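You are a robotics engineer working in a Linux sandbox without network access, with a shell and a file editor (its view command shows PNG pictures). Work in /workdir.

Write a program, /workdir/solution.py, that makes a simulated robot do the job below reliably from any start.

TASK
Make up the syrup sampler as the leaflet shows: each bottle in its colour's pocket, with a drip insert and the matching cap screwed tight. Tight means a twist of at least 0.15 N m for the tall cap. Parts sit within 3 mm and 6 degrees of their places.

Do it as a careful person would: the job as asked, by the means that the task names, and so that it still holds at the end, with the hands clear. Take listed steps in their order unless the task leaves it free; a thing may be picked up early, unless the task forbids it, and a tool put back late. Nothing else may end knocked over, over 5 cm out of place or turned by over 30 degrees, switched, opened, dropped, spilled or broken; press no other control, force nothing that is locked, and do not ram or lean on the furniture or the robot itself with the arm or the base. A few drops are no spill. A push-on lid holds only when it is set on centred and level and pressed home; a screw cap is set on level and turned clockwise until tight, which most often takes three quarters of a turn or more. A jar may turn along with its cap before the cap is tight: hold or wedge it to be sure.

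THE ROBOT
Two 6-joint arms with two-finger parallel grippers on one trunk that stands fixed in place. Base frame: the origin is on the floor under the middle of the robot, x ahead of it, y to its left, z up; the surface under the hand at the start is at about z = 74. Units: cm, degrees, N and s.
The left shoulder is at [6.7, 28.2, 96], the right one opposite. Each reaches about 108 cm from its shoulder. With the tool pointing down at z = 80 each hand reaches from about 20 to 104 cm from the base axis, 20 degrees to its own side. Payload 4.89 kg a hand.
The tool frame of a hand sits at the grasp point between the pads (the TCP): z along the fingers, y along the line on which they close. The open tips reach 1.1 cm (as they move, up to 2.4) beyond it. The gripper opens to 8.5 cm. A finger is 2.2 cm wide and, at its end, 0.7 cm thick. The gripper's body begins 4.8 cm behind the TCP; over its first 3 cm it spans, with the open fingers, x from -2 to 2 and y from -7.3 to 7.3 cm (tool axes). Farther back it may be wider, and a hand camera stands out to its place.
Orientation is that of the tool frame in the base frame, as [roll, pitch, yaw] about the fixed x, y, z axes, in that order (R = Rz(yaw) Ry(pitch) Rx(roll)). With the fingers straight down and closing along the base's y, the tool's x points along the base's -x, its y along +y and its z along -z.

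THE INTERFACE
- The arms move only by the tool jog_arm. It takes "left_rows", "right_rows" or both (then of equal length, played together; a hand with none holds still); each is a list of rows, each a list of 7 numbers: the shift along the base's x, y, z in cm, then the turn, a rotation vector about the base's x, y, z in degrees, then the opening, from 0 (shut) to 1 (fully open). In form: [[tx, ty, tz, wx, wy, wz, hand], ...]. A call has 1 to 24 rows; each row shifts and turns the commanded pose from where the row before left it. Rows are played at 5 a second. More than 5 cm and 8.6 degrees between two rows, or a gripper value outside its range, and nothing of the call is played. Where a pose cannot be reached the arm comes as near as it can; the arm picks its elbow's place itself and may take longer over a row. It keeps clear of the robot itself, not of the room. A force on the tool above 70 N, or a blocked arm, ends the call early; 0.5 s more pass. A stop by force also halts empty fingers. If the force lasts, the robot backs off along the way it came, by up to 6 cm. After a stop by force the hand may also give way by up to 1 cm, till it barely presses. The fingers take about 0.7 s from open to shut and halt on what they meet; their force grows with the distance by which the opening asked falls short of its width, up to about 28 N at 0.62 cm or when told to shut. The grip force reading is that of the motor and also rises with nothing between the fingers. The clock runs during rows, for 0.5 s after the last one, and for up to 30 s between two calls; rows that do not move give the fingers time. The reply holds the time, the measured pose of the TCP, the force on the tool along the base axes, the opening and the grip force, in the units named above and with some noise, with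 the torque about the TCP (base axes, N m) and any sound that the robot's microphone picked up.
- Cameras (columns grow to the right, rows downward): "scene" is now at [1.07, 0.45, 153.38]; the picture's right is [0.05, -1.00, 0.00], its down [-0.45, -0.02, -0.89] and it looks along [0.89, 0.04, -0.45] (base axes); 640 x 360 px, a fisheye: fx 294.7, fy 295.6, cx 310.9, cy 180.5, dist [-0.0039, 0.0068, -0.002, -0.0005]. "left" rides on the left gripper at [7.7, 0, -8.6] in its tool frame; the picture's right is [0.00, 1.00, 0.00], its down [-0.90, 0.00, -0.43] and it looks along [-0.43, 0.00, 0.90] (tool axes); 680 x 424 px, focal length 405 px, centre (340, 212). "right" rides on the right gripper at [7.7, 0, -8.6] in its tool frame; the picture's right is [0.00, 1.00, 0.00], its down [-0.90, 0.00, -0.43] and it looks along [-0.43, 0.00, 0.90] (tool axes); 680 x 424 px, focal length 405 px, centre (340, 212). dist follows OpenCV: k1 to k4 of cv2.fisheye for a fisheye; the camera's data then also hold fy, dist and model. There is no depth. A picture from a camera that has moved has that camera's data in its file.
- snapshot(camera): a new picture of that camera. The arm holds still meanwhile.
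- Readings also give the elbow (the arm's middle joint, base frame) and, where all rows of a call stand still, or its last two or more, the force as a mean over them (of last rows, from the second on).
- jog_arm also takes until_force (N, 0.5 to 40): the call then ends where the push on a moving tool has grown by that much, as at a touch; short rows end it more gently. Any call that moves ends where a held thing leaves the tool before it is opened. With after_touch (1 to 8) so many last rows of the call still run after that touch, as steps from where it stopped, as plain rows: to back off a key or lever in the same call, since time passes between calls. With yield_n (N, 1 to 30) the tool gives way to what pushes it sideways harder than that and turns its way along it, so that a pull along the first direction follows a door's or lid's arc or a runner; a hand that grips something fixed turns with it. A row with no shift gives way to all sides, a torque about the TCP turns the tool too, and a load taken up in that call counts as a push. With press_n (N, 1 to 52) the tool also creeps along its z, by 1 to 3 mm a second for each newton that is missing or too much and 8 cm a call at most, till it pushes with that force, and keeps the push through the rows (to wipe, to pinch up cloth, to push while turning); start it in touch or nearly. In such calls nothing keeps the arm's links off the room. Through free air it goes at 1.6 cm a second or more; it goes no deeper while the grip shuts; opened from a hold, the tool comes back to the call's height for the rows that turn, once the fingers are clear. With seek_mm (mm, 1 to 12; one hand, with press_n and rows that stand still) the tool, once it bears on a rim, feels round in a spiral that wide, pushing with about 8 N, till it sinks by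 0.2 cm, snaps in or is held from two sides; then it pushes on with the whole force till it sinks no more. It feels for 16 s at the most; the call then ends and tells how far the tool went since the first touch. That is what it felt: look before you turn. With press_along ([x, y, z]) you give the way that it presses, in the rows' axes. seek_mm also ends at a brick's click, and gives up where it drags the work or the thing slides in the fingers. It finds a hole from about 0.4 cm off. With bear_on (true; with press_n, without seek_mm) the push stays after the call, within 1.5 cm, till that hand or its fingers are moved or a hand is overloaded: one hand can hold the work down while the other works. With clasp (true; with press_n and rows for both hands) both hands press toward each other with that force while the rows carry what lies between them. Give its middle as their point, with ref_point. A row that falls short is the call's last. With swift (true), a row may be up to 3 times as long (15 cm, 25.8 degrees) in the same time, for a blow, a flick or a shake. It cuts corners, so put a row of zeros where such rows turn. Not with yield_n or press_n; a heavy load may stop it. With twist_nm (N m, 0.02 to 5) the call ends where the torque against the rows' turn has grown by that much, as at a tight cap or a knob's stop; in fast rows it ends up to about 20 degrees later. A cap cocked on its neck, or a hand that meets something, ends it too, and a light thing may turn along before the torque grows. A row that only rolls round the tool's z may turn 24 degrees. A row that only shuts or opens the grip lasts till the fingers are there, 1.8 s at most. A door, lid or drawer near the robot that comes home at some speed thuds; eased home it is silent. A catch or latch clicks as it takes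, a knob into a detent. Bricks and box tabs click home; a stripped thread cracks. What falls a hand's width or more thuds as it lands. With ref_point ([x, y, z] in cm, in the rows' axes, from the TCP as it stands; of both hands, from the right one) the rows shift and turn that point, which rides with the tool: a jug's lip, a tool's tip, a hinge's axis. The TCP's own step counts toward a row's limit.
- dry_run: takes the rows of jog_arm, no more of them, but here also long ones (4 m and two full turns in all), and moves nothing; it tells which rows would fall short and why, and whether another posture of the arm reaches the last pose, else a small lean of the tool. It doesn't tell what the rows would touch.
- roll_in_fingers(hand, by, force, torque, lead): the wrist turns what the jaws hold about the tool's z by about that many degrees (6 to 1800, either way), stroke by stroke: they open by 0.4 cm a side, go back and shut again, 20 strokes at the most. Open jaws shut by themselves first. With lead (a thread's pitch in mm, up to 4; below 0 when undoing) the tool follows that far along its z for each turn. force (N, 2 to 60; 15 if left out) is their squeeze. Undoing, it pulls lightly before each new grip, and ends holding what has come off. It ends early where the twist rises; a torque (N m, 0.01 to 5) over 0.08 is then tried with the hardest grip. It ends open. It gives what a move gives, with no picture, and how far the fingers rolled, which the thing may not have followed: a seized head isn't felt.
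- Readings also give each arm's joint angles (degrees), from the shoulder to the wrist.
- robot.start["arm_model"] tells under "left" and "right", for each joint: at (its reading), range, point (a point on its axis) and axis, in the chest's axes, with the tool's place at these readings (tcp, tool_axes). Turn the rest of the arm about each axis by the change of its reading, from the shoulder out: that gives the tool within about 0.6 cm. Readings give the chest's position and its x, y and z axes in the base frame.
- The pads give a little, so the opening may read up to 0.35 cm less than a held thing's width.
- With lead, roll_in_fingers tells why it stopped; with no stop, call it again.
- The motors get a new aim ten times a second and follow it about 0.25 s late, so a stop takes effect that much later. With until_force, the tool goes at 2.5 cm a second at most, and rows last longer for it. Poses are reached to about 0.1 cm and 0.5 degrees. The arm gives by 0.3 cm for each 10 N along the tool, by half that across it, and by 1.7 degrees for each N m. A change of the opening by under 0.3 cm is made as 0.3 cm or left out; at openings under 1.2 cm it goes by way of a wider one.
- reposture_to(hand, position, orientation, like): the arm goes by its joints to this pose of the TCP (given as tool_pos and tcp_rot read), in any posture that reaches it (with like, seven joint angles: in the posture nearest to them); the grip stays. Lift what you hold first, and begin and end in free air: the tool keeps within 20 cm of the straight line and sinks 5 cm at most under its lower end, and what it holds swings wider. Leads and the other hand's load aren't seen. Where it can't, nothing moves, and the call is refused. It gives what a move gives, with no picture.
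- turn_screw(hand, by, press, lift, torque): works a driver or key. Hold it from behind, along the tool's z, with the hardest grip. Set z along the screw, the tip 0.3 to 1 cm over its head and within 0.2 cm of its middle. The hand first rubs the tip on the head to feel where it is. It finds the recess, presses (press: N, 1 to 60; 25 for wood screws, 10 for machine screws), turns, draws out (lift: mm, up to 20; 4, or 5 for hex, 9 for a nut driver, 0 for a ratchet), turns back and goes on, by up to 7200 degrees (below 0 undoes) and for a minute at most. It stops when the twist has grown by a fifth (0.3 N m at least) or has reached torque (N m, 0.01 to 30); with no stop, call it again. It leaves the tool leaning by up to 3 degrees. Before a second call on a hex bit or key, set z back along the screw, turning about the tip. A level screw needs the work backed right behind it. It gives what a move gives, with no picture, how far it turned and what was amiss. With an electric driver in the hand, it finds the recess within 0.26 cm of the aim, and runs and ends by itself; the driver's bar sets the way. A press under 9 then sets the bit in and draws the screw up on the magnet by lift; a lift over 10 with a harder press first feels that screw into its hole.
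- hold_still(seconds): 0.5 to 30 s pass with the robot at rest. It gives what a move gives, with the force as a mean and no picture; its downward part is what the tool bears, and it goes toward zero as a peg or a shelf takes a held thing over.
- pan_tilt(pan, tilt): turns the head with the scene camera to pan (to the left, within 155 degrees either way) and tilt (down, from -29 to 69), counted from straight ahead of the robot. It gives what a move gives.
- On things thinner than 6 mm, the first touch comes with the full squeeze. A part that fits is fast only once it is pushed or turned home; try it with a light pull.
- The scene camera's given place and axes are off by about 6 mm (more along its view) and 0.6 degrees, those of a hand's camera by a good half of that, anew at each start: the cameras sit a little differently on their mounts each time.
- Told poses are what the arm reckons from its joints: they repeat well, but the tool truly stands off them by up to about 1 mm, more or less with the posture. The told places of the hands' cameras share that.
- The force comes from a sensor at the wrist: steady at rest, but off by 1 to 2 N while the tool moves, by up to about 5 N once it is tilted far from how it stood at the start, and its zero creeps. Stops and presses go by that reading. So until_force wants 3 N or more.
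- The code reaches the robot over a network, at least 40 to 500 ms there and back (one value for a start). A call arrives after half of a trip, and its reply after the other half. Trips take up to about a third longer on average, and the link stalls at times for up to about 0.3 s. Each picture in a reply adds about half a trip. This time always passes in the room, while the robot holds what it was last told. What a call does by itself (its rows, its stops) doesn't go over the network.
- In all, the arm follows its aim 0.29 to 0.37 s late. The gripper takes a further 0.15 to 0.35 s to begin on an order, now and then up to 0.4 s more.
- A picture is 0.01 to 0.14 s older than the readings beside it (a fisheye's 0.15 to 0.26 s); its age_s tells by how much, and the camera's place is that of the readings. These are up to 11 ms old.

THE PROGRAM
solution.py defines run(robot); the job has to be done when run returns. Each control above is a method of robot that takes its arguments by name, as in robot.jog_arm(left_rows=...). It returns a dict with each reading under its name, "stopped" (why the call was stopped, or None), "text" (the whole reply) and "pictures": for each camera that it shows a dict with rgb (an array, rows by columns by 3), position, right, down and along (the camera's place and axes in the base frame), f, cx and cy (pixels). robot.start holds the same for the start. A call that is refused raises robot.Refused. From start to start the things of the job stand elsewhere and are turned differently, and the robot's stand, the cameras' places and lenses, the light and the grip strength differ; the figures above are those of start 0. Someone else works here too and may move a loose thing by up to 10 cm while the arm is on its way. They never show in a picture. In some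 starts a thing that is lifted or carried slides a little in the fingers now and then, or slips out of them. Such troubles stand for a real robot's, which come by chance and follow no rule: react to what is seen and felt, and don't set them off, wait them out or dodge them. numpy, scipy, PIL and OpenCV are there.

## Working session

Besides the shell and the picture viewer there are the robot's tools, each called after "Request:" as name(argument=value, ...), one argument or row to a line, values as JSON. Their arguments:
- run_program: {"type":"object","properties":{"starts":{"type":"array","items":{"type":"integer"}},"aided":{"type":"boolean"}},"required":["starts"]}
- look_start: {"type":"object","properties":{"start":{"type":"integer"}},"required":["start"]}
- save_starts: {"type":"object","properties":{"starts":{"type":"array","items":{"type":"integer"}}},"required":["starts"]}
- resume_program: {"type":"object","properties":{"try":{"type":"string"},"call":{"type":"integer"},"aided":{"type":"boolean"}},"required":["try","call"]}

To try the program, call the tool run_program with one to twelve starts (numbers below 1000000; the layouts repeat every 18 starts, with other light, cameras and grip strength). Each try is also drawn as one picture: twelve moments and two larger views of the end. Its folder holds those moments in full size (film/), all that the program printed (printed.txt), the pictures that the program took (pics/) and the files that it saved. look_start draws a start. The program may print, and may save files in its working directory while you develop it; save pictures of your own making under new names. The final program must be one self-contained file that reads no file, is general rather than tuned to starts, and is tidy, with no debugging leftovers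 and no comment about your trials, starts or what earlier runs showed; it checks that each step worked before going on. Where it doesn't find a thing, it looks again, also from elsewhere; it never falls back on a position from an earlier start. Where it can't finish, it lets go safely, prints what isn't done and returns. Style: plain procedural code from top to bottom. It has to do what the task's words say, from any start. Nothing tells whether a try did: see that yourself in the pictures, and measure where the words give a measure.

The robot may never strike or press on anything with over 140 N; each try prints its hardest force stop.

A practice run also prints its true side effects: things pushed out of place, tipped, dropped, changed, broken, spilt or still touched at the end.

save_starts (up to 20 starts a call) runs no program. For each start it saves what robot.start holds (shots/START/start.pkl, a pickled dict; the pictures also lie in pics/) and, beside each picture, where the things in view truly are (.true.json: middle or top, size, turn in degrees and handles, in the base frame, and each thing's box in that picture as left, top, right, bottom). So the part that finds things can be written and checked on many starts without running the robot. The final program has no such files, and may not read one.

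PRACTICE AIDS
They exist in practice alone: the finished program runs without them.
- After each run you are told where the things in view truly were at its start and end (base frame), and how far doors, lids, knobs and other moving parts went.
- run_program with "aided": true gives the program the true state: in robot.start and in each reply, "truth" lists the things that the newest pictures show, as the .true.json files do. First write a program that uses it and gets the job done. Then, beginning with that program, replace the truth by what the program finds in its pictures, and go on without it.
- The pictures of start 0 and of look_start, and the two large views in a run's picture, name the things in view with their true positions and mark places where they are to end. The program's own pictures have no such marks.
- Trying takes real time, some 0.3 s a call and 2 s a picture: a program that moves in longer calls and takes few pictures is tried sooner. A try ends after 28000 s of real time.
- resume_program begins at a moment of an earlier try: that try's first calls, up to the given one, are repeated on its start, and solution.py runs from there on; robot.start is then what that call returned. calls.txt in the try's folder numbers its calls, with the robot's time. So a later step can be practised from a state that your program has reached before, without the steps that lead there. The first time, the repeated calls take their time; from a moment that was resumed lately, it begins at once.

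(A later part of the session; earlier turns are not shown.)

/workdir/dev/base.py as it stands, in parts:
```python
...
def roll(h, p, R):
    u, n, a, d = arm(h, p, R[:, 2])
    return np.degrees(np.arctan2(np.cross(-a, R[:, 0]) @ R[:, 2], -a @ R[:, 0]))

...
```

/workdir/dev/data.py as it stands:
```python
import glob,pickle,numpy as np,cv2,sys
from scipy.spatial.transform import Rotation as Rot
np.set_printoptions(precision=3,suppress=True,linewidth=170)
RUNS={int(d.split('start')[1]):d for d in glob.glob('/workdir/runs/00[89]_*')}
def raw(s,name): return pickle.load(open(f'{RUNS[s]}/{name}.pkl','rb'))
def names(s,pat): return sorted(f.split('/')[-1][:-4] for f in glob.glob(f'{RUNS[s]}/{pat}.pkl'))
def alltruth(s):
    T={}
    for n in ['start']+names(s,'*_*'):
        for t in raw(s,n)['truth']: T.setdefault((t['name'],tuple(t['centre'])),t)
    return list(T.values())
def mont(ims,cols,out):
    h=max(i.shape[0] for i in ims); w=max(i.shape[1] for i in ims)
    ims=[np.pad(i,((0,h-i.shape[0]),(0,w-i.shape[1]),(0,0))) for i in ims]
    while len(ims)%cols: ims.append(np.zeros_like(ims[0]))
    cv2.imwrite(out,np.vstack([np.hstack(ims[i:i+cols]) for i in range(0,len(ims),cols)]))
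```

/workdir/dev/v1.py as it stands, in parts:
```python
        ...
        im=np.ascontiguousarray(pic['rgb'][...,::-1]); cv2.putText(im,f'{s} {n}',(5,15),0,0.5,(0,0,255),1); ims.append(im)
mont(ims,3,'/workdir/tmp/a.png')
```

```bash
cd /workdir && cat > dev/c2.py <<'EOF'
import sys; sys.path.insert(0,'/workdir/dev')
from data import *
for s in (23,33):
    for h in ('left','right'):
        for n in ['start']+names(s,h+'_*'):
            r=raw(s,n); p=r['pictures'][h]
            R=Rot.from_euler('xyz',r[h+'_tcp_rot'],degrees=True).as_matrix()
            m=R.T@(p['position']-np.array(r[h+'_tool_pos'])); M=R.T@np.array([p['right'],p['down'],p['along']]).T
            print(s,n,m.round(2),M[:,0],M[:,2],r[h+'_tool_pos'],r[h+'_tcp_rot'],p['age_s'])
EOF
python3 dev/c2.py
```

```text
23 start [ 7.57  0.06 -8.63] [-0.001  1.     0.002] [-0.43  -0.002  0.903] [62.86, 14.31, 102.1] [180.0, 0.0, -180.0] 0.045
23 left_board0 [ 7.59  0.04 -8.63] [-0.001  1.     0.001] [-0.431 -0.001  0.902] [61.07, 25.57, 102.02] [180.0, 0.0, 179.9] 0.032
23 left_board1 [ 7.6   0.04 -8.63] [-0.001  1.     0.001] [-0.43  -0.001  0.903] [79.18, 33.54, 102.02] [180.0, 0.0, -179.6] 0.046
23 left_cal0 [ 7.63 -0.09 -8.66] [-0.  1. -0.] [-0.429  0.     0.904] [81.13, -1.22, 91.91] [-179.8, -0.1, -90.8] 0.041
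23 left_cal1 [ 7.61  0.12 -8.63] [-0.     1.     0.002] [-0.43  -0.002  0.903] [81.14, -1.22, 91.93] [-179.9, 0.2, 159.1] 0.032
23 left_cal2 [ 7.77  0.02 -8.64] [-0.     1.    -0.001] [-0.431  0.001  0.902] [81.13, -1.21, 91.95] [179.5, 0.0, 49.0] 0.032
23 left_near0a [ 7.68  0.12 -8.61] [-0.001  1.     0.001] [-0.431 -0.001  0.902] [64.17, 46.5, 90.04] [179.8, 0.1, 134.8] 0.018
23 left_near0b [ 7.58 -0.02 -8.62] [ 0.  1. -0.] [-0.429  0.     0.903] [64.26, 46.52, 90.04] [-179.9, 0.3, -134.8] 0.033
23 left_near1a [ 7.66  0.09 -8.65] [-0.  1.  0.] [-0.431 -0.     0.902] [83.46, 28.58, 90.03] [180.0, 0.3, 135.1] 0.017
23 left_near1b [ 7.56 -0.01 -8.61] [-0.001  1.     0.001] [-0.429 -0.002  0.903] [83.48, 28.58, 90.03] [180.0, 0.0, -134.8] 0.032
23 left_over0 [ 7.57  0.06 -8.61] [-0.001  1.     0.   ] [-0.43  -0.001  0.903] [47.91, 45.0, 114.95] [180.0, 0.1, -180.0] 0.028
23 left_over1 [ 7.63  0.07 -8.59] [-0.001  1.     0.001] [-0.431 -0.001  0.902] [48.05, 14.96, 114.99] [179.9, -0.1, 179.9] 0.041
23 start [ 7.61  0.01 -8.72] [-0.001  1.     0.001] [-0.43  -0.001  0.903] [56.34, -24.12, 100.92] [-180.0, 0.0, 180.0] 0.018
23 right_board0 [ 7.66  0.07 -8.69] [-0.001  1.     0.002] [-0.431 -0.002  0.902] [60.06, -37.82, 101.94] [180.0, -0.1, 180.0] 0.024
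23 right_board1 [ 7.65  0.03 -8.71] [-0.     1.     0.002] [-0.431 -0.002  0.903] [77.97, -29.77, 101.95] [-179.9, 0.0, 180.0] 0.034
23 right_cal0 [ 7.68 -0.05 -8.71] [-0.  1. -0.] [-0.43   0.     0.903] [81.15, -1.12, 92.05] [179.8, 0.0, -50.6] 0.04
23 right_cal1 [ 7.63  0.01 -8.68] [0.001 1.    0.001] [-0.43  -0.     0.903] [81.14, -1.16, 92.04] [180.0, -0.5, -160.4] 0.031
23 right_cal2 [ 7.71  0.04 -8.71] [-0.  1. -0.] [-0.431  0.     0.902] [81.15, -1.15, 92.06] [-179.2, 0.2, 89.3] 0.022
23 right_near0a [ 7.68  0.06 -8.71] [-0.  1.  0.] [-0.431 -0.     0.902] [82.01, -21.54, 82.56] [179.5, 0.0, 134.8] 0.028
23 right_near0b [ 7.64  0.02 -8.71] [-0.     1.     0.002] [-0.429 -0.001  0.903] [82.01, -21.53, 82.54] [-179.9, 0.5, -135.4] 0.032
23 right_near1a [ 7.68  0.05 -8.71] [0.    1.    0.001] [-0.431 -0.001  0.902] [95.98, -20.26, 82.55] [174.8, 3.0, 134.6] 0.032
23 right_near1b [ 7.61 -0.02 -8.73] [-0.001  1.     0.   ] [-0.429 -0.001  0.903] [95.98, -20.31, 82.54] [-176.7, 5.5, -134.7] 0.047
23 right_near2a [ 7.67  0.07 -8.7 ] [-0.     1.     0.001] [-0.431 -0.001  0.902] [70.5, -23.38, 82.53] [179.7, -0.1, 135.0] 0.02
23 right_near2b [ 7.63  0.   -8.7 ] [-0.     1.     0.001] [-0.429 -0.001  0.903] [70.5, -23.38, 82.54] [179.9, 0.3, -135.2] 0.035
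23 right_near3a [ 7.68  0.07 -8.67] [-0.001  1.     0.   ] [-0.431 -0.001  0.902] [66.39, -40.01, 82.47] [179.8, 0.1, 134.8] 0.039
23 right_near3b [ 7.62  0.01 -8.69] [-0.001  1.     0.002] [-0.429 -0.002  0.903] [66.41, -40.03, 82.46] [-179.9, 0.5, -135.0] 0.031
23 right_over0 [ 7.6   0.02 -8.71] [-0.001  1.     0.001] [-0.43  -0.001  0.903] [47.94, -29.98, 115.01] [-179.9, 0.2, 180.0] 0.032
23 right_over1 [ 7.63  0.02 -8.69] [0. 1. 0.] [-0.43   0.     0.903] [48.05, -0.07, 115.03] [-179.9, 0.0, 179.9] 0.045
33 start [ 7.66  0.13 -8.63] [0.001 1.    0.   ] [-0.43   0.     0.903] [53.48, 30.23, 103.71] [180.0, 0.0, 180.0] 0.055
33 left_board0 [ 7.65  0.06 -8.62] [ 0.001  1.    -0.001] [-0.431  0.001  0.902] [58.06, 40.49, 101.97] [-179.7, 0.0, 179.7] 0.033
33 left_board1 [ 7.7   0.12 -8.63] [ 0.001  1.    -0.001] [-0.432  0.001  0.902] [76.07, 48.22, 102.04] [179.8, -0.3, -179.8] 0.033
33 left_cal0 [ 7.64 -0.01 -8.61] [ 0.001  1.    -0.001] [-0.43   0.001  0.903] [72.57, 17.43, 92.05] [-179.8, 0.0, -79.4] 0.051
33 left_cal1 [ 7.69  0.09 -8.62] [ 0.002  1.    -0.   ] [-0.43   0.001  0.903] [72.54, 17.43, 92.06] [179.9, 0.3, 170.6] 0.054
33 left_cal2 [ 7.79 -0.05 -8.61] [0.002 1.    0.   ] [-0.431  0.001  0.902] [72.54, 17.42, 92.06] [179.7, -0.4, 60.6] 0.024
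33 left_near0a [ 7.71  0.11 -8.61] [0.001 1.    0.   ] [-0.43   0.     0.903] [89.91, 39.88, 89.93] [179.8, 0.4, 135.1] 0.045
33 left_near0b [ 7.58  0.06 -8.59] [-0.001  1.     0.001] [-0.431 -0.001  0.902] [89.91, 39.86, 89.96] [-179.4, 0.3, -134.8] 0.049
33 left_near1a [ 7.74  0.1  -8.61] [0.001 1.    0.   ] [-0.43   0.     0.903] [68.92, 45.9, 90.03] [179.6, -0.1, 135.0] 0.045
33 left_near1b [ 7.58  0.1  -8.63] [0. 1. 0.] [-0.429 -0.     0.903] [68.91, 45.89, 90.04] [179.9, 0.5, -135.1] 0.032
33 left_over0 [ 7.71  0.21 -8.61] [0.002 1.    0.002] [-0.432 -0.002  0.902] [47.96, 45.0, 114.98] [179.9, -0.1, 179.9] 0.055
33 left_over1 [ 7.65  0.17 -8.61] [0.002 1.    0.001] [-0.431  0.     0.903] [48.05, 14.92, 114.96] [179.9, 0.1, -179.8] 0.032
33 start [ 7.67  0.07 -8.7 ] [ 0.001  1.    -0.   ] [-0.431  0.001  0.902] [64.67, -22.69, 107.94] [-180.0, 0.0, 180.0] 0.044
33 right_board0 [ 7.68  0.1  -8.7 ] [0.001 1.    0.001] [-0.431 -0.     0.902] [54.13, -22.21, 101.98] [-179.9, -0.4, -180.0] 0.051
33 right_board1 [ 7.7   0.05 -8.7 ] [ 0.001  1.    -0.001] [-0.431  0.002  0.902] [72.11, -14.03, 101.98] [179.9, 0.0, -180.0] 0.041
33 right_cal0 [ 7.67 -0.06 -8.72] [-0.     1.     0.001] [-0.431 -0.001  0.902] [72.66, 17.38, 91.97] [-177.2, -0.6, -37.0] 0.051
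33 right_cal1 [ 7.62  0.03 -8.71] [ 0.003  1.    -0.   ] [-0.431  0.001  0.903] [72.63, 17.4, 91.97] [179.9, 2.8, -147.2] 0.051
33 right_cal2 [ 7.75  0.04 -8.71] [ 0.002  1.    -0.   ] [-0.43   0.001  0.903] [72.65, 17.4, 92.0] [177.2, -0.8, 103.1] 0.041
33 right_near0a [ 7.69  0.06 -8.72] [ 0.  1. -0.] [-0.43   0.     0.903] [88.72, -7.61, 82.47] [179.7, 0.0, 135.3] 0.04
33 right_near0b [ 7.63  0.04 -8.75] [-0.001  1.    -0.   ] [-0.43  -0.     0.903] [88.72, -7.65, 82.48] [-179.7, 0.6, -134.5] 0.044
33 right_near1a [ 7.73  0.04 -8.7 ] [0.001 1.    0.   ] [-0.43   0.     0.903] [88.55, -14.77, 82.43] [179.9, -0.1, 135.1] 0.053
33 right_near1b [ 7.64  0.06 -8.71] [0. 1. 0.] [-0.431 -0.     0.902] [88.58, -14.77, 82.44] [179.8, -0.1, -134.9] 0.053
33 right_near2a [ 7.73  0.05 -8.7 ] [0.001 1.    0.   ] [-0.431  0.     0.903] [76.97, -20.41, 82.49] [-179.9, -0.1, 135.1] 0.042
33 right_near2b [ 7.63  0.03 -8.72] [-0.     1.    -0.001] [-0.429  0.001  0.903] [76.97, -20.41, 82.5] [-179.9, 0.0, -134.9] 0.055
33 right_near3a [ 7.72  0.06 -8.73] [0.001 1.    0.   ] [-0.431  0.     0.903] [56.13, -12.86, 82.49] [180.0, -0.2, 135.2] 0.051
33 right_near3b [ 7.66  0.05 -8.73] [0. 1. 0.] [-0.43   0.     0.903] [56.15, -12.86, 82.47] [180.0, 0.0, -135.0] 0.054
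33 right_over0 [ 7.66  0.04 -8.73] [ 0.001  1.    -0.001] [-0.431  0.001  0.902] [47.98, -30.0, 114.94] [-180.0, 0.1, -179.9] 0.033
33 right_over1 [ 7.66  0.04 -8.73] [ 0.001  1.    -0.001] [-0.43   0.002  0.903] [47.98, 0.02, 115.06] [-180.0, 0.1, 180.0] 0.054
```

```bash
cd /workdir && python3 -c "import matplotlib; print(matplotlib.__version__)"; cat > dev/c3.py <<'EOF'
import sys; sys.path.insert(0,'/workdir/dev')
from data import *
rng=np.random.default_rng(0)
C={}
for s in sorted(RUNS):
    for h in ('left','right'):
        im=raw(s,h+'_over0')['pictures'][h]['rgb'][::4,::4].reshape(-1,3).astype(float); im=im[im[:,1]>50]
        g=np.median(im/im[:,1:2],0)
        for n in names(s,h+'_near*')+names(s,h+'_cal*')+names(s,h+'_board*'):
            r=raw(s,n); q=r['pictures'][h]; I=cv2.GaussianBlur((q['rgb']/g).astype(np.float32),(0,0),1); hsv=cv2.cvtColor(I,cv2.COLOR_RGB2HSV)
            M=np.array([q['right'],q['down'],q['along']]).T
            for t in r['truth']:
                k=next((w for w in ('board','bottle','cap','insert','caddy') if w in t['name']),None)
                if not k or 'spares' in t['name']: continue
                ext={'board':[8,12,0],'bottle':[.8,.8,2.5*(t['tilt']<10)],'cap':[.5,.5,.5],'insert':[.1,.1,.1],'caddy':[13,2.6,0]}[k]
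                X=t['centre']+Rot.from_euler('z',t['yaw'],degrees=True).apply(rng.uniform(-1,1,(12,3))*ext+[0,0,1.7*(k=='caddy')])
                c=(X-q['position'])@M; u=(c[:,:2]/c[:,2:]*q['f']+[340,212]).astype(int)
                u=u[(u[:,0]>0)&(u[:,0]<679)&(u[:,1]>0)&(u[:,1]<255)&(c[:,2]>0)]
                C.setdefault(k,[]).extend(np.c_[hsv[u[:,1],u[:,0]],I[u[:,1],u[:,0]]])
ims=[]
for k in ('cap','bottle','caddy','board'):
    A=np.array(C[k])[:6000]
    for j,(m,lab) in enumerate([(1,'S'),(255,'V')]):
        im=np.full((260,760,3),255,np.uint8)
        for x in range(0,361,20): cv2.line(im,(20+2*x,0),(20+2*x,250),(220,220,220)); cv2.putText(im,str(x-40),(10+2*x,258),0,.3,(0,0,0))
        for y in range(0,11): cv2.line(im,(20,250-25*y),(740,250-25*y),(220,220,220)); cv2.putText(im,f'{y*m/10:.1f}' if m==1 else f'{y*m/10:.0f}',(0,252-25*y),0,.3,(0,0,0))
        for a in A: cv2.circle(im,(int(20+2*((a[0]+40)%360)),int(250-250*a[1+j]/m)),1,tuple(map(float,a[:2:-1])),-1)
        cv2.putText(im,k+' '+lab,(600,15),0,.5,(0,0,0)); ims.append(im)
mont(ims,2,'tmp/a.png')
EOF
python3 dev/c3.py
```

```text
Traceback (most recent call last):
  File "<string>", line 1, in <module>
    import matplotlib; print(matplotlib.__version__)
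    ^^^^^^^^^^^^^^^^^
ModuleNotFoundError: No module named 'matplotlib'
```

View /workdir/tmp/a.png

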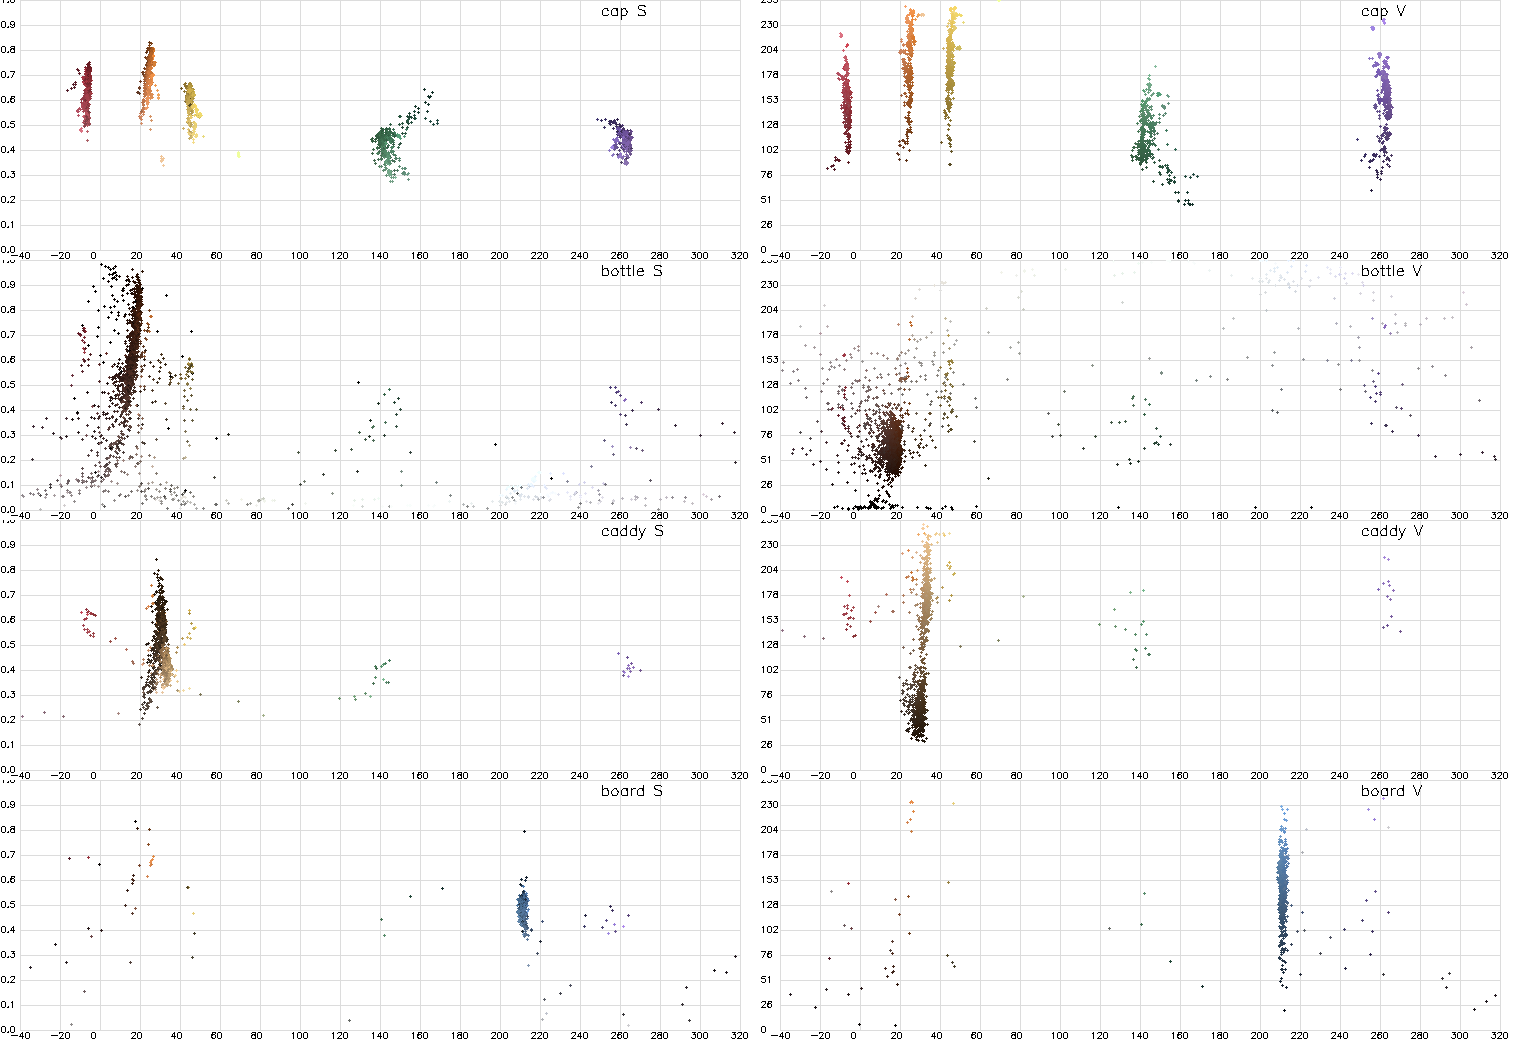

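```bash
cd /workdir && cat > src/00_head.py <<'EOF'
"""Make up the syrup sampler: bottles into the caddy, then drip inserts, then caps.

Lengths are in cm, angles in degrees. Every thing is a dict with a kind, a shape made of
convex solids, and a pose (p, R) of its foot; poses come from fitting the shape's edges to
pictures of the hand cameras. The same shapes serve to keep the hands clear.
"""
import cv2
import numpy as np
from scipy import ndimage
from scipy.optimize import linear_sum_assignment
from scipy.spatial import ConvexHull
from scipy.spatial.transform import Rotation

UP = np.array([0.0, 0.0, 1.0])
TABLE = 74.0
SIDE = {'left': 1, 'right': -1}
HUES = {'vanilla': 46, 'cherry': 353, 'mint': 146, 'lavender': 261, 'ginger': 25}
POCKETS = np.array([[x, 0, 0.8] for x in (-11.2, -5.6, 0, 5.6, 11.2)])
CAMERA_AT = np.array([7.7, 0, -8.65])
CAMERA_AXES = np.array([[0, 1, 0], [-0.9028, 0, -0.43], [-0.43, 0, 0.9028]]).T

S = {}


# ---------------------------------------------------------------- geometry

def unit(v):
    return v / np.maximum(np.linalg.norm(v, axis=-1, keepdims=True), 1e-9)


def turn(axis, angle):
    return Rotation.from_rotvec(unit(np.array(axis, float)) * angle, degrees=True).as_matrix()


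def angle_between(a, b):
    return np.degrees(np.arccos(np.clip(unit(a) @ unit(b), -1, 1)))


def wrap(angle, period=360):
    return (angle + period / 2) % period - period / 2


def ramp(x, low, high):
    return np.clip((x - low) / (high - low), 0, 1)


def grid(xs, ys, zs):
    return np.stack(np.meshgrid(xs, ys, zs, indexing='ij'), -1).reshape(-1, 3).astype(float)


def lathe(*profile):
    """Corners of a round body from its (radius, height) pairs."""
    a = np.radians(np.arange(0, 360, 12))
    return np.vstack([np.c_[r * np.cos(a), r * np.sin(a), np.full(len(a), z)] for r, z in profile])


def oblong(x, y, z, half_x, half_y):
    return np.array([x, y, z]) + np.array([[1, 1, 0], [-1, 1, 0], [-1, -1, 0], [1, -1, 0]]) * [half_x, half_y, 0]


def edge_samples(a, b, pitch):
    count = int(np.ceil(np.linalg.norm(b - a) / pitch))
    return [(a + (b - a) * (i + 0.5) / count, (b - a) / count) for i in range(count)]


def make_shape(solids, marks=(), pitch=0.3):
    """Convex solids with samples of their edges, and of flat marks given as (outline, normal, sign).

    A sample holds its place, its run, the way out of the outline, the normals of the two faces
    beside it, and for a mark whether it looks more (1) or less (-1) like the thing than its rim.
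    """
    planes, samples = [], []
    for corners in solids:
        hull = ConvexHull(corners)
        planes.append(np.unique(hull.equations.round(4), axis=0))
        for i, neighbours in enumerate(hull.neighbors):
            for k, j in enumerate(neighbours):
                n1, n2 = hull.equations[[i, j], :3]
                if j > i and n1 @ n2 < 0.9999:
                    out = unit(n1 + n2)
                    for at, run in edge_samples(*corners[np.delete(hull.simplices[i], k)], pitch):
                        samples.append([*at, *run, *out, *n1, *n2, 1, 0])
    for outline, normal, sign in marks:
        for a, b in zip(outline, np.roll(outline, -1, 0)):
            out = unit(np.cross(b - a, normal))
            out *= np.sign(out @ (a - outline.mean(0)))
            for at, run in edge_samples(a, b, pitch):
                samples.append([*at, *run, *out, *normal, *np.negative(normal), sign, 1])
    samples, corners = np.array(samples), np.vstack(solids)
    middle = (corners.min(0) + corners.max(0)) / 2
    shape = dict(zip(('at', 'run', 'out', 'n1', 'n2'), np.split(samples[:, :15], 5, 1)))
    return dict(shape, sign=samples[:, 15], mark=samples[:, 16] > 0, solids=solids, planes=planes,
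                corners=corners, middle=middle, radius=np.linalg.norm(corners - middle, axis=1).max())


def bottle_shape():
    body = np.vstack([grid([-x, x], [-y, y], [z, 6.2 - z]) for x, y, z in
                      ((1.8, 1.55, 0.25), (1.55, 1.8, 0.25), (1.73, 1.73, 0.25), (1.55, 1.55, 0),
                       (1.73, 1.55, 0.07), (1.55, 1.73, 0.07))])
    label = np.array([[1.8, -1.5, 2.4], [1.8, 1.5, 2.4], [1.8, 1.5, 5.95], [1.8, -1.5, 5.95]])
    marks = [(label @ turn(UP, a).T, turn(UP, a)[:, 0], -1) for a in range(0, 360, 90)]
    return make_shape([body, lathe((1.7, 6.2), (1.5, 6.55), (1.05, 6.9)), lathe((1.05, 6.9), (1.05, 8.52), (0.98, 8.6))],
                      marks + [(lathe((0.65, 8.6)), UP, 0)])


def caddy_shape():
    marks = [(oblong(x, 0, 3.4, 1.89, 1.89), UP, 0) for x in POCKETS[:, 0]]
    marks += [(oblong(x, -2.58, 3.4, 1.8, 0.45), UP, -1) for x in POCKETS[:, 0]]
    return make_shape([grid([-14.6, 14.6], [-3.2, 3.2], [0, 3.4])], marks, 0.6)


SHAPES = {
    'bottle': bottle_shape(),
    'caddy': caddy_shape(),
    'insert': make_shape([lathe((0.45, 0), (0.6, 0.3), (0.6, 0.9)), lathe((1.02, 0.9), (1.02, 1.1)),
                          lathe((0.62, 1.1), (0.6, 2.1), (0.4, 2.4))], [(lathe((0.13, 2.4))[::3], UP, -1)], 0.15),
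    'cap': make_shape([lathe((1.45, 0), (1.45, 2.9), (1.3, 3.1))], [(lathe((1.15, 0)), -UP, 0)]),
    'board': make_shape([grid([-16, 16], [-11, 11], [0, 0.8])], pitch=1.0),
}


def make_thing(kind, p, R, colour=None):
    return dict(kind=kind, shape=SHAPES[kind], p=np.array(p, float), R=np.array(R, float), colour=colour)


def placed(thing, points):
    return thing['p'] + np.asarray(points) @ thing['R'].T


def middle(thing):
    return placed(thing, thing['shape']['middle'])


def distance(thing, points):
    """How far points lie outside a thing; below zero inside it."""
    local = (points - thing['p']) @ thing['R']
    return np.min([(local @ planes[:, :3].T + planes[:, 3]).max(-1) for planes in thing['shape']['planes']], 0)


def ray_entry(thing, eye, points):
    """Where the rays from the eye (0) through the points (1) first enter a thing; inf if they miss."""
    start, rays = (eye - thing['p']) @ thing['R'], (points - eye) @ thing['R']
    first = np.full(len(points), np.inf)
    for planes in thing['shape']['planes']:
        rate = rays @ planes[:, :3].T + 1e-12
        t = -(planes[:, :3] @ start + planes[:, 3]) / rate
        enter, leave = np.where(rate < 0, t, 0).max(1), np.where(rate > 0, t, np.inf).min(1)
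        first = np.where(enter < leave, np.minimum(first, enter), first)
    return first


def finger_reach(opening):
    """How far the fingertips stand beyond the TCP."""
    return np.sqrt(5.7 ** 2 - (opening / 2 - 0.52) ** 2) - 3.27


def finger_solids(opening):
    """Pad, backing and linkage of both fingers, in the tool's axes."""
    y, tip = opening / 2, finger_reach(opening)
    knuckle = 5.9 + 0.165 * opening
    pad = np.vstack([grid([-0.85, 0.85], [y, y + 0.7], [tip]), grid([-1.1, 1.1], [y, y + 0.7], [tip - 0.25, tip - 3.75])])
    back = grid([-0.75, 0.75], [y + 0.7, y + 1.35], [tip - 0.7, tip - 3.75])
    link = np.vstack([grid([-1.4, 1.4], [y + 0.2, y + 1.5], [tip - 3.75]), grid([-1.9, 1.9], [y + 0.2, y + 3.1], [tip - 4.9]),
                      grid([-2, 2], [0.6, knuckle], [-8, -9.5])])
    return [solid * [1, side, 1] for solid in (pad, back, link) for side in (1, -1)]


EOF
cat > src/10_vision.py <<'EOF'
# ---------------------------------------------------------------- pictures

def make_view(hand, picture, tool_p, tool_R, opening):
    """A picture with the tool's pose, and per kind and colour how much each pixel looks like it."""
    rgb = picture['rgb'].astype(np.float32)
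    if hand not in S['white']:
        lit = rgb[rgb[..., 1] > 50]
        S['white'][hand] = np.median(lit / lit[:, 1:2], 0)
    rgb /= S['white'][hand]
    view = dict(hand=hand, rgb=rgb, p=tool_p, R=tool_R, f=picture['f'], centre=np.array([picture['cx'], picture['cy']]) - 0.5)
    fingers = np.zeros(rgb.shape[:2], np.uint8)
    for solid in finger_solids(opening):
        solid[:, 2] = np.maximum(solid[:, 2], -7)
        outline = cv2.convexHull(project(view, tool_p + solid @ tool_R.T).astype(np.int32))
        cv2.fillConvexPoly(fingers, outline, 1)
    view['free'] = 1 - cv2.dilate(fingers, np.ones((2 * S['blur'][hand] + 1,) * 2)).astype(np.float32)
    hue, saturation, value = cv2.split(cv2.cvtColor(cv2.GaussianBlur(rgb, (0, 0), 0.8), cv2.COLOR_RGB2HSV))
    light = np.median(value[view['free'] > 0])

    def tinted(centre, width, least):
        return ramp(np.abs(wrap(hue - centre)), 2 * width, width) * ramp(saturation, least - 0.15, least)

    around = cv2.medianBlur(cv2.resize(np.clip(value, 0, 255).astype(np.uint8), None, fx=0.25, fy=0.25), 31)
    brighter = value / (cv2.resize(around, value.shape[::-1]) + 5.0)
    on_board = cv2.morphologyEx(tinted(211, 10, 0.35), cv2.MORPH_CLOSE, np.ones((61, 61)))
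    view['maps'] = {
        'board': tinted(211, 10, 0.35),
        'caddy': tinted(33, 6, 0.35),
        'bottle': tinted(12, 10, 0.35) * ramp(value / light, 1.0, 0.7),
        'insert': ramp(saturation, 0.3, 0.18) * np.maximum(ramp(brighter, 1.03, 1.25), on_board * ramp(brighter, 0.5, 0.7)),
        'vanilla': tinted(47, 6, 0.45), 'cherry': tinted(351, 8, 0.45), 'mint': tinted(148, 20, 0.3),
        'lavender': tinted(262, 15, 0.32), 'ginger': tinted(25, 4, 0.55) * ramp(value / light, 0.5, 0.7),
    }
    return view


def camera(view):
    """Place and axes of the camera that took a view."""
    at, axes = S['mount'][view['hand']]
    return view['p'] + view['R'] @ at, view['R'] @ axes


def project(view, points):
    eye, axes = camera(view)
    local = (points - eye) @ axes
    return local[..., :2] / np.maximum(local[..., 2:], 0.5) * view['f'] + view['centre']


def sample(image, pixels):
    """Values of an image at any array of pixel places; zero outside it."""
    flat = pixels.reshape(-1, 2).astype(np.float32)
    rows = np.resize(flat, (len(flat) // 1000 + 1, 1000, 2))
    values = cv2.remap(image, rows, None, cv2.INTER_LINEAR).reshape(-1, *image.shape[2:])
    return values[:len(flat)].reshape(*pixels.shape[:-1], *image.shape[2:])


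def in_sight(view, points, others=()):
    """Which points show in a view, hidden neither by the fingers nor by other things."""
    eye = camera(view)[0]
    seen = sample(view['free'], project(view, points)) > 0.99
    for other in others:
        offset = middle(other) - eye
        near = seen & (np.linalg.norm(np.cross(unit(points - eye), offset), axis=1) < other['shape']['radius'])
        if near.any():
            seen[near] = ray_entry(other, eye, points[near]) > 0.995
    return seen


def likeness(view, thing):
    return view['maps'][thing['colour'] if thing['kind'] == 'cap' else thing['kind']]


def outline(thing, view, others=()):
    """The thing's visible edge samples: places, pixels, outward image normals, signs and lengths."""
    shape, eye = thing['shape'], camera(view)[0]
    rays = shape['at'] - (eye - thing['p']) @ thing['R']
    facing = (shape['n1'] * rays).sum(1)
    keep = np.flatnonzero(np.where(shape['mark'], facing < -0.15 * np.linalg.norm(rays, axis=1),
                                   facing * (shape['n2'] * rays).sum(1) < 0))
    lifted = placed(thing, shape['at'][keep] + 0.02 * np.where(shape['mark'][keep, None], shape['n1'][keep], shape['out'][keep]))
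    entry = ray_entry(thing, eye, lifted)
    seen = (entry > 0.999) & in_sight(view, lifted, [o for o in others if o is not thing])
    keep, entry = keep[seen], entry[seen]
    at = placed(thing, shape['at'][keep])
    pixels = project(view, at)
    run = project(view, at + shape['run'][keep] @ thing['R'].T) - pixels
    normals = unit(run[:, ::-1] * [1, -1])
    outward = project(view, at + 0.02 * shape['out'][keep] @ thing['R'].T) - pixels
    normals *= np.sign((normals * outward).sum(1))[:, None]
    signs = shape['sign'][keep] * (shape['mark'][keep] | np.isinf(entry))
    return at, pixels, normals, signs, np.linalg.norm(run, axis=1)


def match_edges(thing, view, reach, others=()):
    """Seek each edge sample's edge in the picture; gives places, normals, misses (px), lengths and clearness."""
    at, pixels, normals, signs, lengths = outline(thing, view, others)
    span = max(2.5, reach * view['f'] / np.linalg.norm(middle(thing) - camera(view)[0]))
    steps = np.arange(-int(span) - 3, int(span) + 4.0)
    line = pixels[:, None] + steps[:, None] * normals[:, None]
    along = normals[:, None, ::-1] * [1, -1]
    colours = sum(sample(view['rgb'], line + k * along) for k in (-1, 0, 1)) / 3
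    like = sample(likeness(view, thing), line)
    slope = np.linalg.norm(colours[:, 3:-1] - colours[:, 1:-3], axis=2) / (colours[:, 2:-2].mean(2) + 60)
    expected = np.where(signs[:, None] == 0, 0.5, np.clip(signs[:, None] * (like[:, :-4] - like[:, 4:]), 0, 1))
    worth = np.sqrt(slope) * (0.3 + expected) * np.exp(-(steps[2:-2] / span) ** 2 / 2)
    peak = (slope[:, 1:-1] >= slope[:, :-2]) & (slope[:, 1:-1] >= slope[:, 2:])
    rows, best = np.arange(len(at)), 1 + np.argmax(worth[:, 1:-1] * peak, 1)
    before, here, after = (slope[rows, best + k] for k in (-1, 0, 1))
    miss = steps[2:-2][best] + np.clip((after - before) / (4 * here - 2 * before - 2 * after + 1e-6), -0.5, 0.5)
    clear = ramp(here, 0.03, 0.15) * np.minimum(0.5 + expected[rows, best], 1) * peak.any(1)
    return at, normals, miss, lengths, clear * (sample(view['free'], line[rows, best + 2]) > 0.99)


def fit(things, views, slack, others=(), reaches=(0.5, 0.3, 0.3, 0.15, 0.15, 0.08), axes=np.eye(3), calibrate=False):
    """Move things till their edges meet those in the views.

    slack is how far they may plausibly shift along, and turn about, the given axes. With calibrate
    the camera's seat on its hand is fitted as well.
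    """
    scale = np.r_[1, 1, 1, np.radians([1, 1, 1])]
    spread = np.concatenate([scale * slack] * len(things) + [scale * [0.4, 0.4, 0.4, 0.7, 0.7, 0.7]] * calibrate)
    moved = np.zeros(len(spread))
    for reach in reaches:
        slopes, misses, weights, spans = [], [], [], []
        for i, thing in enumerate(things):
            for view in views:
                at, normals, miss, lengths, clear = match_edges(thing, view, reach, others)
                eye, looks = camera(view)
                local = (at - eye) @ looks
                push = np.c_[normals, -(normals * local[:, :2]).sum(1) / local[:, 2]] @ looks.T * view['f'] / local[:, 2:]
                slope = np.zeros((len(at), len(spread)))
                slope[:, 6 * i:6 * i + 6] = np.c_[push @ axes, np.cross(at - middle(thing), push) @ axes]
                if calibrate:
                    slope[:, -6:] = -np.c_[push @ view['R'], np.cross(at - eye, push) @ view['R']]
                slopes.append(slope)
                misses.append(miss)
                weights.append(clear * np.minimum(lengths / 12, 1))
                spans.append(np.maximum(0.6, 0.25 * reach * view['f'] / local[:, 2]))
        slope, miss, weight, span = map(np.concatenate, (slopes, misses, weights, spans))
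        step = np.zeros(len(spread))
        for soft in (3, 1.5, 1):
            trust = weight / span ** 2 / (1 + ((miss - slope @ step) / (soft * span)) ** 2) ** 2
            step = np.linalg.solve(slope.T @ (slope * trust[:, None]) + np.diag(spread ** -2.0),
                                   slope.T @ (trust * miss) - moved / spread ** 2)
        moved += step
        for i, thing in enumerate(things):
            centre = middle(thing) + axes @ step[6 * i:6 * i + 3]
            thing['R'] = Rotation.from_rotvec(axes @ step[6 * i + 3:6 * i + 6]).as_matrix() @ thing['R']
            thing['p'] = centre - thing['R'] @ thing['shape']['middle']
        if calibrate:
            at, looks = S['mount'][views[0]['hand']]
            S['mount'][views[0]['hand']] = at + step[-6:-3], Rotation.from_rotvec(step[-3:]).as_matrix() @ looks


def support(thing, views, others=()):
    """The share of a thing's visible outline that lies on clear edges of the pictures."""
    met = total = 0.0
    for view in views:
        _, _, miss, lengths, clear = match_edges(thing, view, 0.05, others)
        met += (lengths * clear * ramp(np.abs(miss), 2.2, 0.8)).sum()
        total += lengths.sum()
    return met / (total + 15)


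EOF
cat > dev/off.py <<'EOF'
import sys,glob,time; sys.path.insert(0,'/workdir/dev')
from data import *
for f in sorted(glob.glob('/workdir/src/*.py')): exec(compile(open(f).read(),f,'exec'),globals())
def reset():
    S.clear(); S.update(white={},blur={h:12 for h in SIDE},mount={h:(CAMERA_AT.copy(),CAMERA_AXES.copy()) for h in SIDE})
def toview(r,mode='tool'):
    h=list(r['pictures'])[0]; q=r['pictures'][h]
    p=np.array(r[h+'_tool_pos'],float); R=Rot.from_euler('xyz',r[h+'_tcp_rot'],degrees=True).as_matrix()
    if mode=='cam':
        M=Rot.from_matrix(np.array([q['right'],q['down'],q['along']]).T).as_matrix(); R=M@CAMERA_AXES.T; p=q['position']-R@CAMERA_AT
    v=make_view(h,q,p,R,r[h+'_opening']); v['truth']=r.get('truth'); v['opening']=r[h+'_opening']; return v
def load(s,n,mode='tool'): return toview(raw(s,n),mode)
def kind_of(t):
    return next((w for w in ('spares','board','bottle','cap','insert','caddy','leaflet') if w in t['name']),None)
def true_thing(t):
    k=kind_of(t); R=turn(UP,t['yaw']+(90 if k=='board' else 0))
    return make_thing(k,[*t['centre'][:2],t['foot_top_z'][0]],R)
def draw(view,things,sc=1,box=None,others=(),fingers=False,gamma=.8):
    im=(255*np.clip(view['rgb'][...,::-1]/255,0,1)**gamma).astype(np.uint8); o=np.zeros(2)
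    if box is not None:
        c,hw=box; o=np.round(np.array(c)-hw).astype(int); im=cv2.warpAffine(im,np.array([[1,0,-o[0]],[0,1,-o[1]]],float),(2*hw[0],2*hw[1]))
    im=cv2.resize(im,None,fx=sc,fy=sc,interpolation=cv2.INTER_CUBIC)
    P=lambda u:tuple((((u-o+.5)*sc-.5)*16).astype(int).tolist())
    for t in things:
        at,px,n,sg,ln=outline(t,view,others)
        for u,m,g,l in zip(px,n,sg,ln):
            d=m[::-1]*[1,-1]*l*.3
            cv2.line(im,P(u-d),P(u+d),{1:(0,255,0),0:(0,255,255),-1:(255,0,255)}[int(g)],1,cv2.LINE_AA,4)
    if fingers:
        for so in finger_solids(view['opening']):
            so[:,2]=np.maximum(so[:,2],-7)
            hl=cv2.convexHull(project(view,view['p']+so@view['R'].T).astype(np.float32))[:,0]
            cv2.polylines(im,[np.array([P(u) for u in hl])],True,(0,0,255),1,cv2.LINE_AA,4)
    return im
EOF
cat > dev/t1.py <<'EOF'
exec(open('/workdir/dev/off.py').read())
CAL={}
for s in sorted(RUNS):
  for mode in ('tool','cam'):
    reset(); out=f'{s} {mode:4s} '
    T={t['name']:t for t in alltruth(s)}
    for h in SIDE:
        V=[load(s,n,mode) for n in names(s,h+'_over*')+names(s,h+'_board*')+names(s,h+'_cal*')]
        c=true_thing(T['sampler caddy']); b=true_thing(T['bottle board' if h=='left' else 'cap board']); c0=c['p'].copy(); b0=b['p'].copy()
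        fit([c,b],V,[2,2,.001,.001,.001,5],reaches=(1.2,1.2,.8,.5,.3,.3,.15,.15,.08,.08),calibrate=True)
        at,ax=S['mount'][h]
        out+=f"| {(at-CAMERA_AT).round(2)} {Rot.from_matrix(ax@CAMERA_AXES.T).as_rotvec(degrees=True).round(2)} c{(c['p']-c0)[:2].round(2)} sup {support(c,V[4:]):.2f} {support(c,V[:4]):.2f} {support(b,V):.2f} "
    print(out)
    if mode=='tool': CAL[s]=dict(S['mount'])
pickle.dump(CAL,open('/workdir/tmp/CAL.pkl','wb'))
EOF
time python3 dev/t1.py
```

```text
19 tool | [-0.05 -0.27  0.14] [0.09 0.33 0.05] c[-0.02  0.03] sup 0.96 0.83 0.73 | [0.03 0.08 0.24] [ 0.22 -0.11 -0.16] c[-0.01  0.03] sup 0.96 0.85 0.75 
19 cam  | [-0.01 -0.26  0.11] [0.06 0.28 0.19] c[-0.11 -0.06] sup 0.96 0.82 0.75 | [0.01 0.05 0.22] [ 0.15  0.04 -0.1 ] c[-0.06 -0.01] sup 0.96 0.85 0.82 
20 tool | [ 0.15  0.18 -0.38] [-0.42  0.44 -0.59] c[-0.01  0.05] sup 0.94 0.82 0.82 | [ 0.2  -0.06 -0.03] [-0.03 -0.21  0.04] c[-0.    0.03] sup 0.94 0.83 0.81 
20 cam  | [ 0.25  0.23 -0.3 ] [-0.35  0.19 -0.49] c[-0.11  0.12] sup 0.95 0.80 0.81 | [ 0.25 -0.05  0.05] [-0.   -0.23 -0.02] c[-0.08  0.11] sup 0.94 0.89 0.82 
21 tool | [-0.02 -0.06  0.26] [ 0.19  0.19 -0.05] c[ 0.14 -0.03] sup 0.91 0.82 0.79 | [-0.17  0.15 -0.14] [ 0.09 -0.26 -0.27] c[ 0.06 -0.06] sup 0.95 0.82 0.84 
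21 cam  | [ 0.01 -0.07  0.24] [0.15 0.14 0.06] c[ 0.04 -0.04] sup 0.91 0.83 0.78 | [-0.11  0.2  -0.09] [ 0.19 -0.32 -0.3 ] c[ 0.01 -0.05] sup 0.94 0.82 0.84 
22 tool | [-0.22 -0.12  0.51] [0.14 0.1  0.18] c[-0.02 -0.11] sup 0.93 0.86 0.78 | [ 0.05 -0.06  0.1 ] [ 0.3  -0.1   0.04] c[-0.03 -0.02] sup 0.94 0.86 0.84 
22 cam  | [-0.2  -0.09  0.48] [0.16 0.12 0.22] c[-0.06 -0.06] sup 0.93 0.88 0.83 | [ 0.04 -0.03  0.13] [0.33 0.02 0.09] c[-0.04  0.01] sup 0.94 0.84 0.83 
23 tool | [ 0.41  0.15 -0.65] [-0.04  0.12 -0.03] c[0.01 0.01] sup 0.95 0.84 0.78 | [ 0.12  0.16 -0.45] [-0.06  0.15  0.1 ] c[ 0.02 -0.03] sup 0.96 0.83 0.71 
23 cam  | [ 0.44  0.13 -0.65] [-0.06  0.09 -0.06] c[0.09 0.03] sup 0.95 0.82 0.78 | [ 0.17  0.16 -0.38] [-0.06  0.08  0.03] c[ 0.06 -0.02] sup 0.96 0.80 0.74 
24 tool | [-0.59  0.04  0.21] [-0.45  0.08  0.05] c[ 0.03 -0.03] sup 0.92 0.82 0.70 | [ 0.11 -0.06 -0.2 ] [ 0.2  -0.07  0.05] c[ 0.08 -0.06] sup 0.96 0.87 0.73 
24 cam  | [-0.56  0.06  0.15] [-0.4   0.13  0.04] c[-0.   -0.14] sup 0.93 0.86 0.76 | [ 0.16 -0.05 -0.15] [ 0.27 -0.09 -0.04] c[ 0.06 -0.11] sup 0.96 0.87 0.75 
25 tool | [-0.26 -0.13  0.16] [-0.08 -0.11 -0.03] c[0.09 0.01] sup 0.94 0.82 0.90 | [ 0.14  0.05 -0.24] [ 0.15 -0.24 -0.26] c[ 0.03 -0.01] sup 0.93 0.82 0.87 
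25 cam  | [-0.25 -0.13  0.13] [-0.08 -0.1   0.07] c[0.06 0.02] sup 0.94 0.81 0.86 | [ 0.14  0.08 -0.22] [ 0.19 -0.14 -0.19] c[0.02 0.02] sup 0.93 0.83 0.85 
26 tool | [-0.21  0.22  0.57] [-0.5   0.37 -0.16] c[ 0.04 -0.04] sup 0.93 0.82 0.85 | [ 0.38  0.04 -0.73] [-0.03  0.05  0.33] c[ 0.01 -0.06] sup 0.96 0.88 0.74 
26 cam  | [-0.21  0.25  0.53] [-0.44  0.43 -0.11] c[-0.04  0.01] sup 0.94 0.86 0.84 | [ 0.45  0.1  -0.85] [0.18 0.11 0.25] c[-0.01 -0.01] sup 0.96 0.88 0.80 
27 tool | [ 0.09  0.24 -0.03] [-0.03 -0.25 -0.35] c[0.04 0.03] sup 0.93 0.80 0.85 | [ 0.06  0.05 -0.35] [-0.09 -0.16 -0.39] c[ 0.03 -0.02] sup 0.97 0.88 0.71 
27 cam  | [ 0.07  0.2  -0.06] [-0.07 -0.14 -0.29] c[ 0.1  -0.09] sup 0.94 0.83 0.80 | [ 0.05  0.03 -0.32] [-0.12 -0.06 -0.36] c[ 0.09 -0.07] sup 0.97 0.89 0.75 
28 tool | [-0.09  0.21  0.19] [-0.02 -0.15 -0.28] c[ 0.05 -0.09] sup 0.93 0.83 0.80 | [-0.5   0.23  1.08] [ 0.07 -0.09  0.55] c[-0.08 -0.03] sup 0.89 0.78 0.71 
28 cam  | [-0.08  0.19  0.14] [-0.09 -0.1  -0.12] c[ 0.03 -0.2 ] sup 0.93 0.80 0.81 | [-0.51  0.2   1.09] [-0.01  0.07  0.67] c[-0.08 -0.08] sup 0.90 0.85 0.74 
29 tool | [-0.28 -0.4   0.37] [-0.06 -0.34 -0.04] c[0.02 0.03] sup 0.90 0.83 0.82 | [ 0.03  0.13 -0.08] [0.23 0.09 0.01] c[-0.07  0.02] sup 0.93 0.80 0.82 
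29 cam  | [-0.24 -0.42  0.33] [-0.05 -0.33  0.02] c[ 0.05 -0.01] sup 0.90 0.84 0.82 | [ 0.09  0.15 -0.04] [0.26 0.03 0.08] c[-0.04  0.  ] sup 0.93 0.82 0.84 
31 tool | [ 0.48  0.19 -0.5 ] [-0.01  0.07  0.28] c[-0.08 -0.02] sup 0.93 0.82 0.78 | [-0.05 -0.04  0.36] [-0.21 -0.22  0.36] c[ 0.05 -0.02] sup 0.95 0.80 0.73 
31 cam  | [ 0.55  0.21 -0.53] [ 0.02 -0.05  0.28] c[ 0.03 -0.01] sup 0.94 0.83 0.81 | [-0.04  0.01  0.36] [-0.13 -0.18  0.35] c[ 0.06 -0.02] sup 0.95 0.81 0.77 
32 tool | [ 0.04 -0.03  0.13] [ 0.21 -0.07 -0.05] c[-0.02  0.03] sup 0.94 0.82 0.72 | [ 0.21 -0.04 -0.49] [ 0.32 -0.26 -0.08] c[-0.02  0.01] sup 0.92 0.82 0.82 
32 cam  | [0.1  0.01 0.11] [ 0.23 -0.17  0.03] c[0.01 0.16] sup 0.94 0.81 0.73 | [ 0.23 -0.01 -0.46] [ 0.38 -0.22  0.02] c[0.  0.1] sup 0.92 0.83 0.84 
33 tool | [ 0.07 -0.38  0.1 ] [ 0.08 -0.25 -0.2 ] c[0.02 0.03] sup 0.90 0.79 0.74 | [-0.03 -0.02 -0.13] [-0.32  0.27  0.16] c[ 0.01 -0.05] sup 0.93 0.86 0.83 
33 cam  | [-0.   -0.38  0.01] [ 0.07 -0.05 -0.06] c[0.01 0.11] sup 0.92 0.81 0.76 | [ 0.01  0.01 -0.06] [-0.26  0.23  0.19] c[0.04 0.05] sup 0.93 0.86 0.83 
34 tool | [-0.05 -0.33  0.29] [ 0.08  0.21 -0.3 ] c[0.   0.01] sup 0.94 0.79 0.73 | [-0.23 -0.01  0.96] [-0.07  0.07 -0.28] c[-0.01 -0.04] sup 0.93 0.88 0.77 
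34 cam  | [ 0.05 -0.32  0.29] [ 0.07  0.04 -0.25] c[ 0.05 -0.01] sup 0.94 0.80 0.81 | [-0.16  0.01  0.98] [-0.01 -0.   -0.28] c[ 0.01 -0.06] sup 0.93 0.88 0.76 
35 tool | [ 0.04  0.59 -0.14] [-0.09 -0.3   0.06] c[0.02 0.01] sup 0.95 0.86 0.77 | [-0.32  0.26  0.61] [ 0.07  0.09 -0.17] c[-0.    0.02] sup 0.95 0.82 0.80 
35 cam  | [ 0.03  0.61 -0.19] [-0.11 -0.2   0.04] c[-0.06 -0.07] sup 0.95 0.87 0.78 | [-0.31  0.28  0.63] [ 0.11  0.13 -0.24] c[-0.04 -0.02] sup 0.95 0.83 0.84 
real	0m24.064s
user	0m23.767s
sys	0m0.576s
```

```bash
cd /workdir && cat > dev/t2.py <<'EOF'
exec(open('/workdir/dev/off.py').read())
CAL=pickle.load(open('/workdir/tmp/CAL.pkl','rb'))
ims=[]
for s,h,n in [(28,'right','cal1'),(28,'right','board0'),(23,'left','cal1'),(23,'left','board0')]:
    reset(); load(s,h+'_over0'); S['mount']=CAL[s]
    v=load(s,f'{h}_{n}'); T={t['name']:t for t in alltruth(s)}
    c=true_thing(T['sampler caddy']); b=true_thing(T['bottle board' if h=='left' else 'cap board'])
    fit([c,b],[v],[2,2,.001,.001,.001,5])
    ims.append(draw(v,[c,b],1.5,fingers=True,gamma=.6))
mont(ims,2,'/workdir/tmp/a.png')
EOF
python3 dev/t2.py
```

```text
(no output)
```

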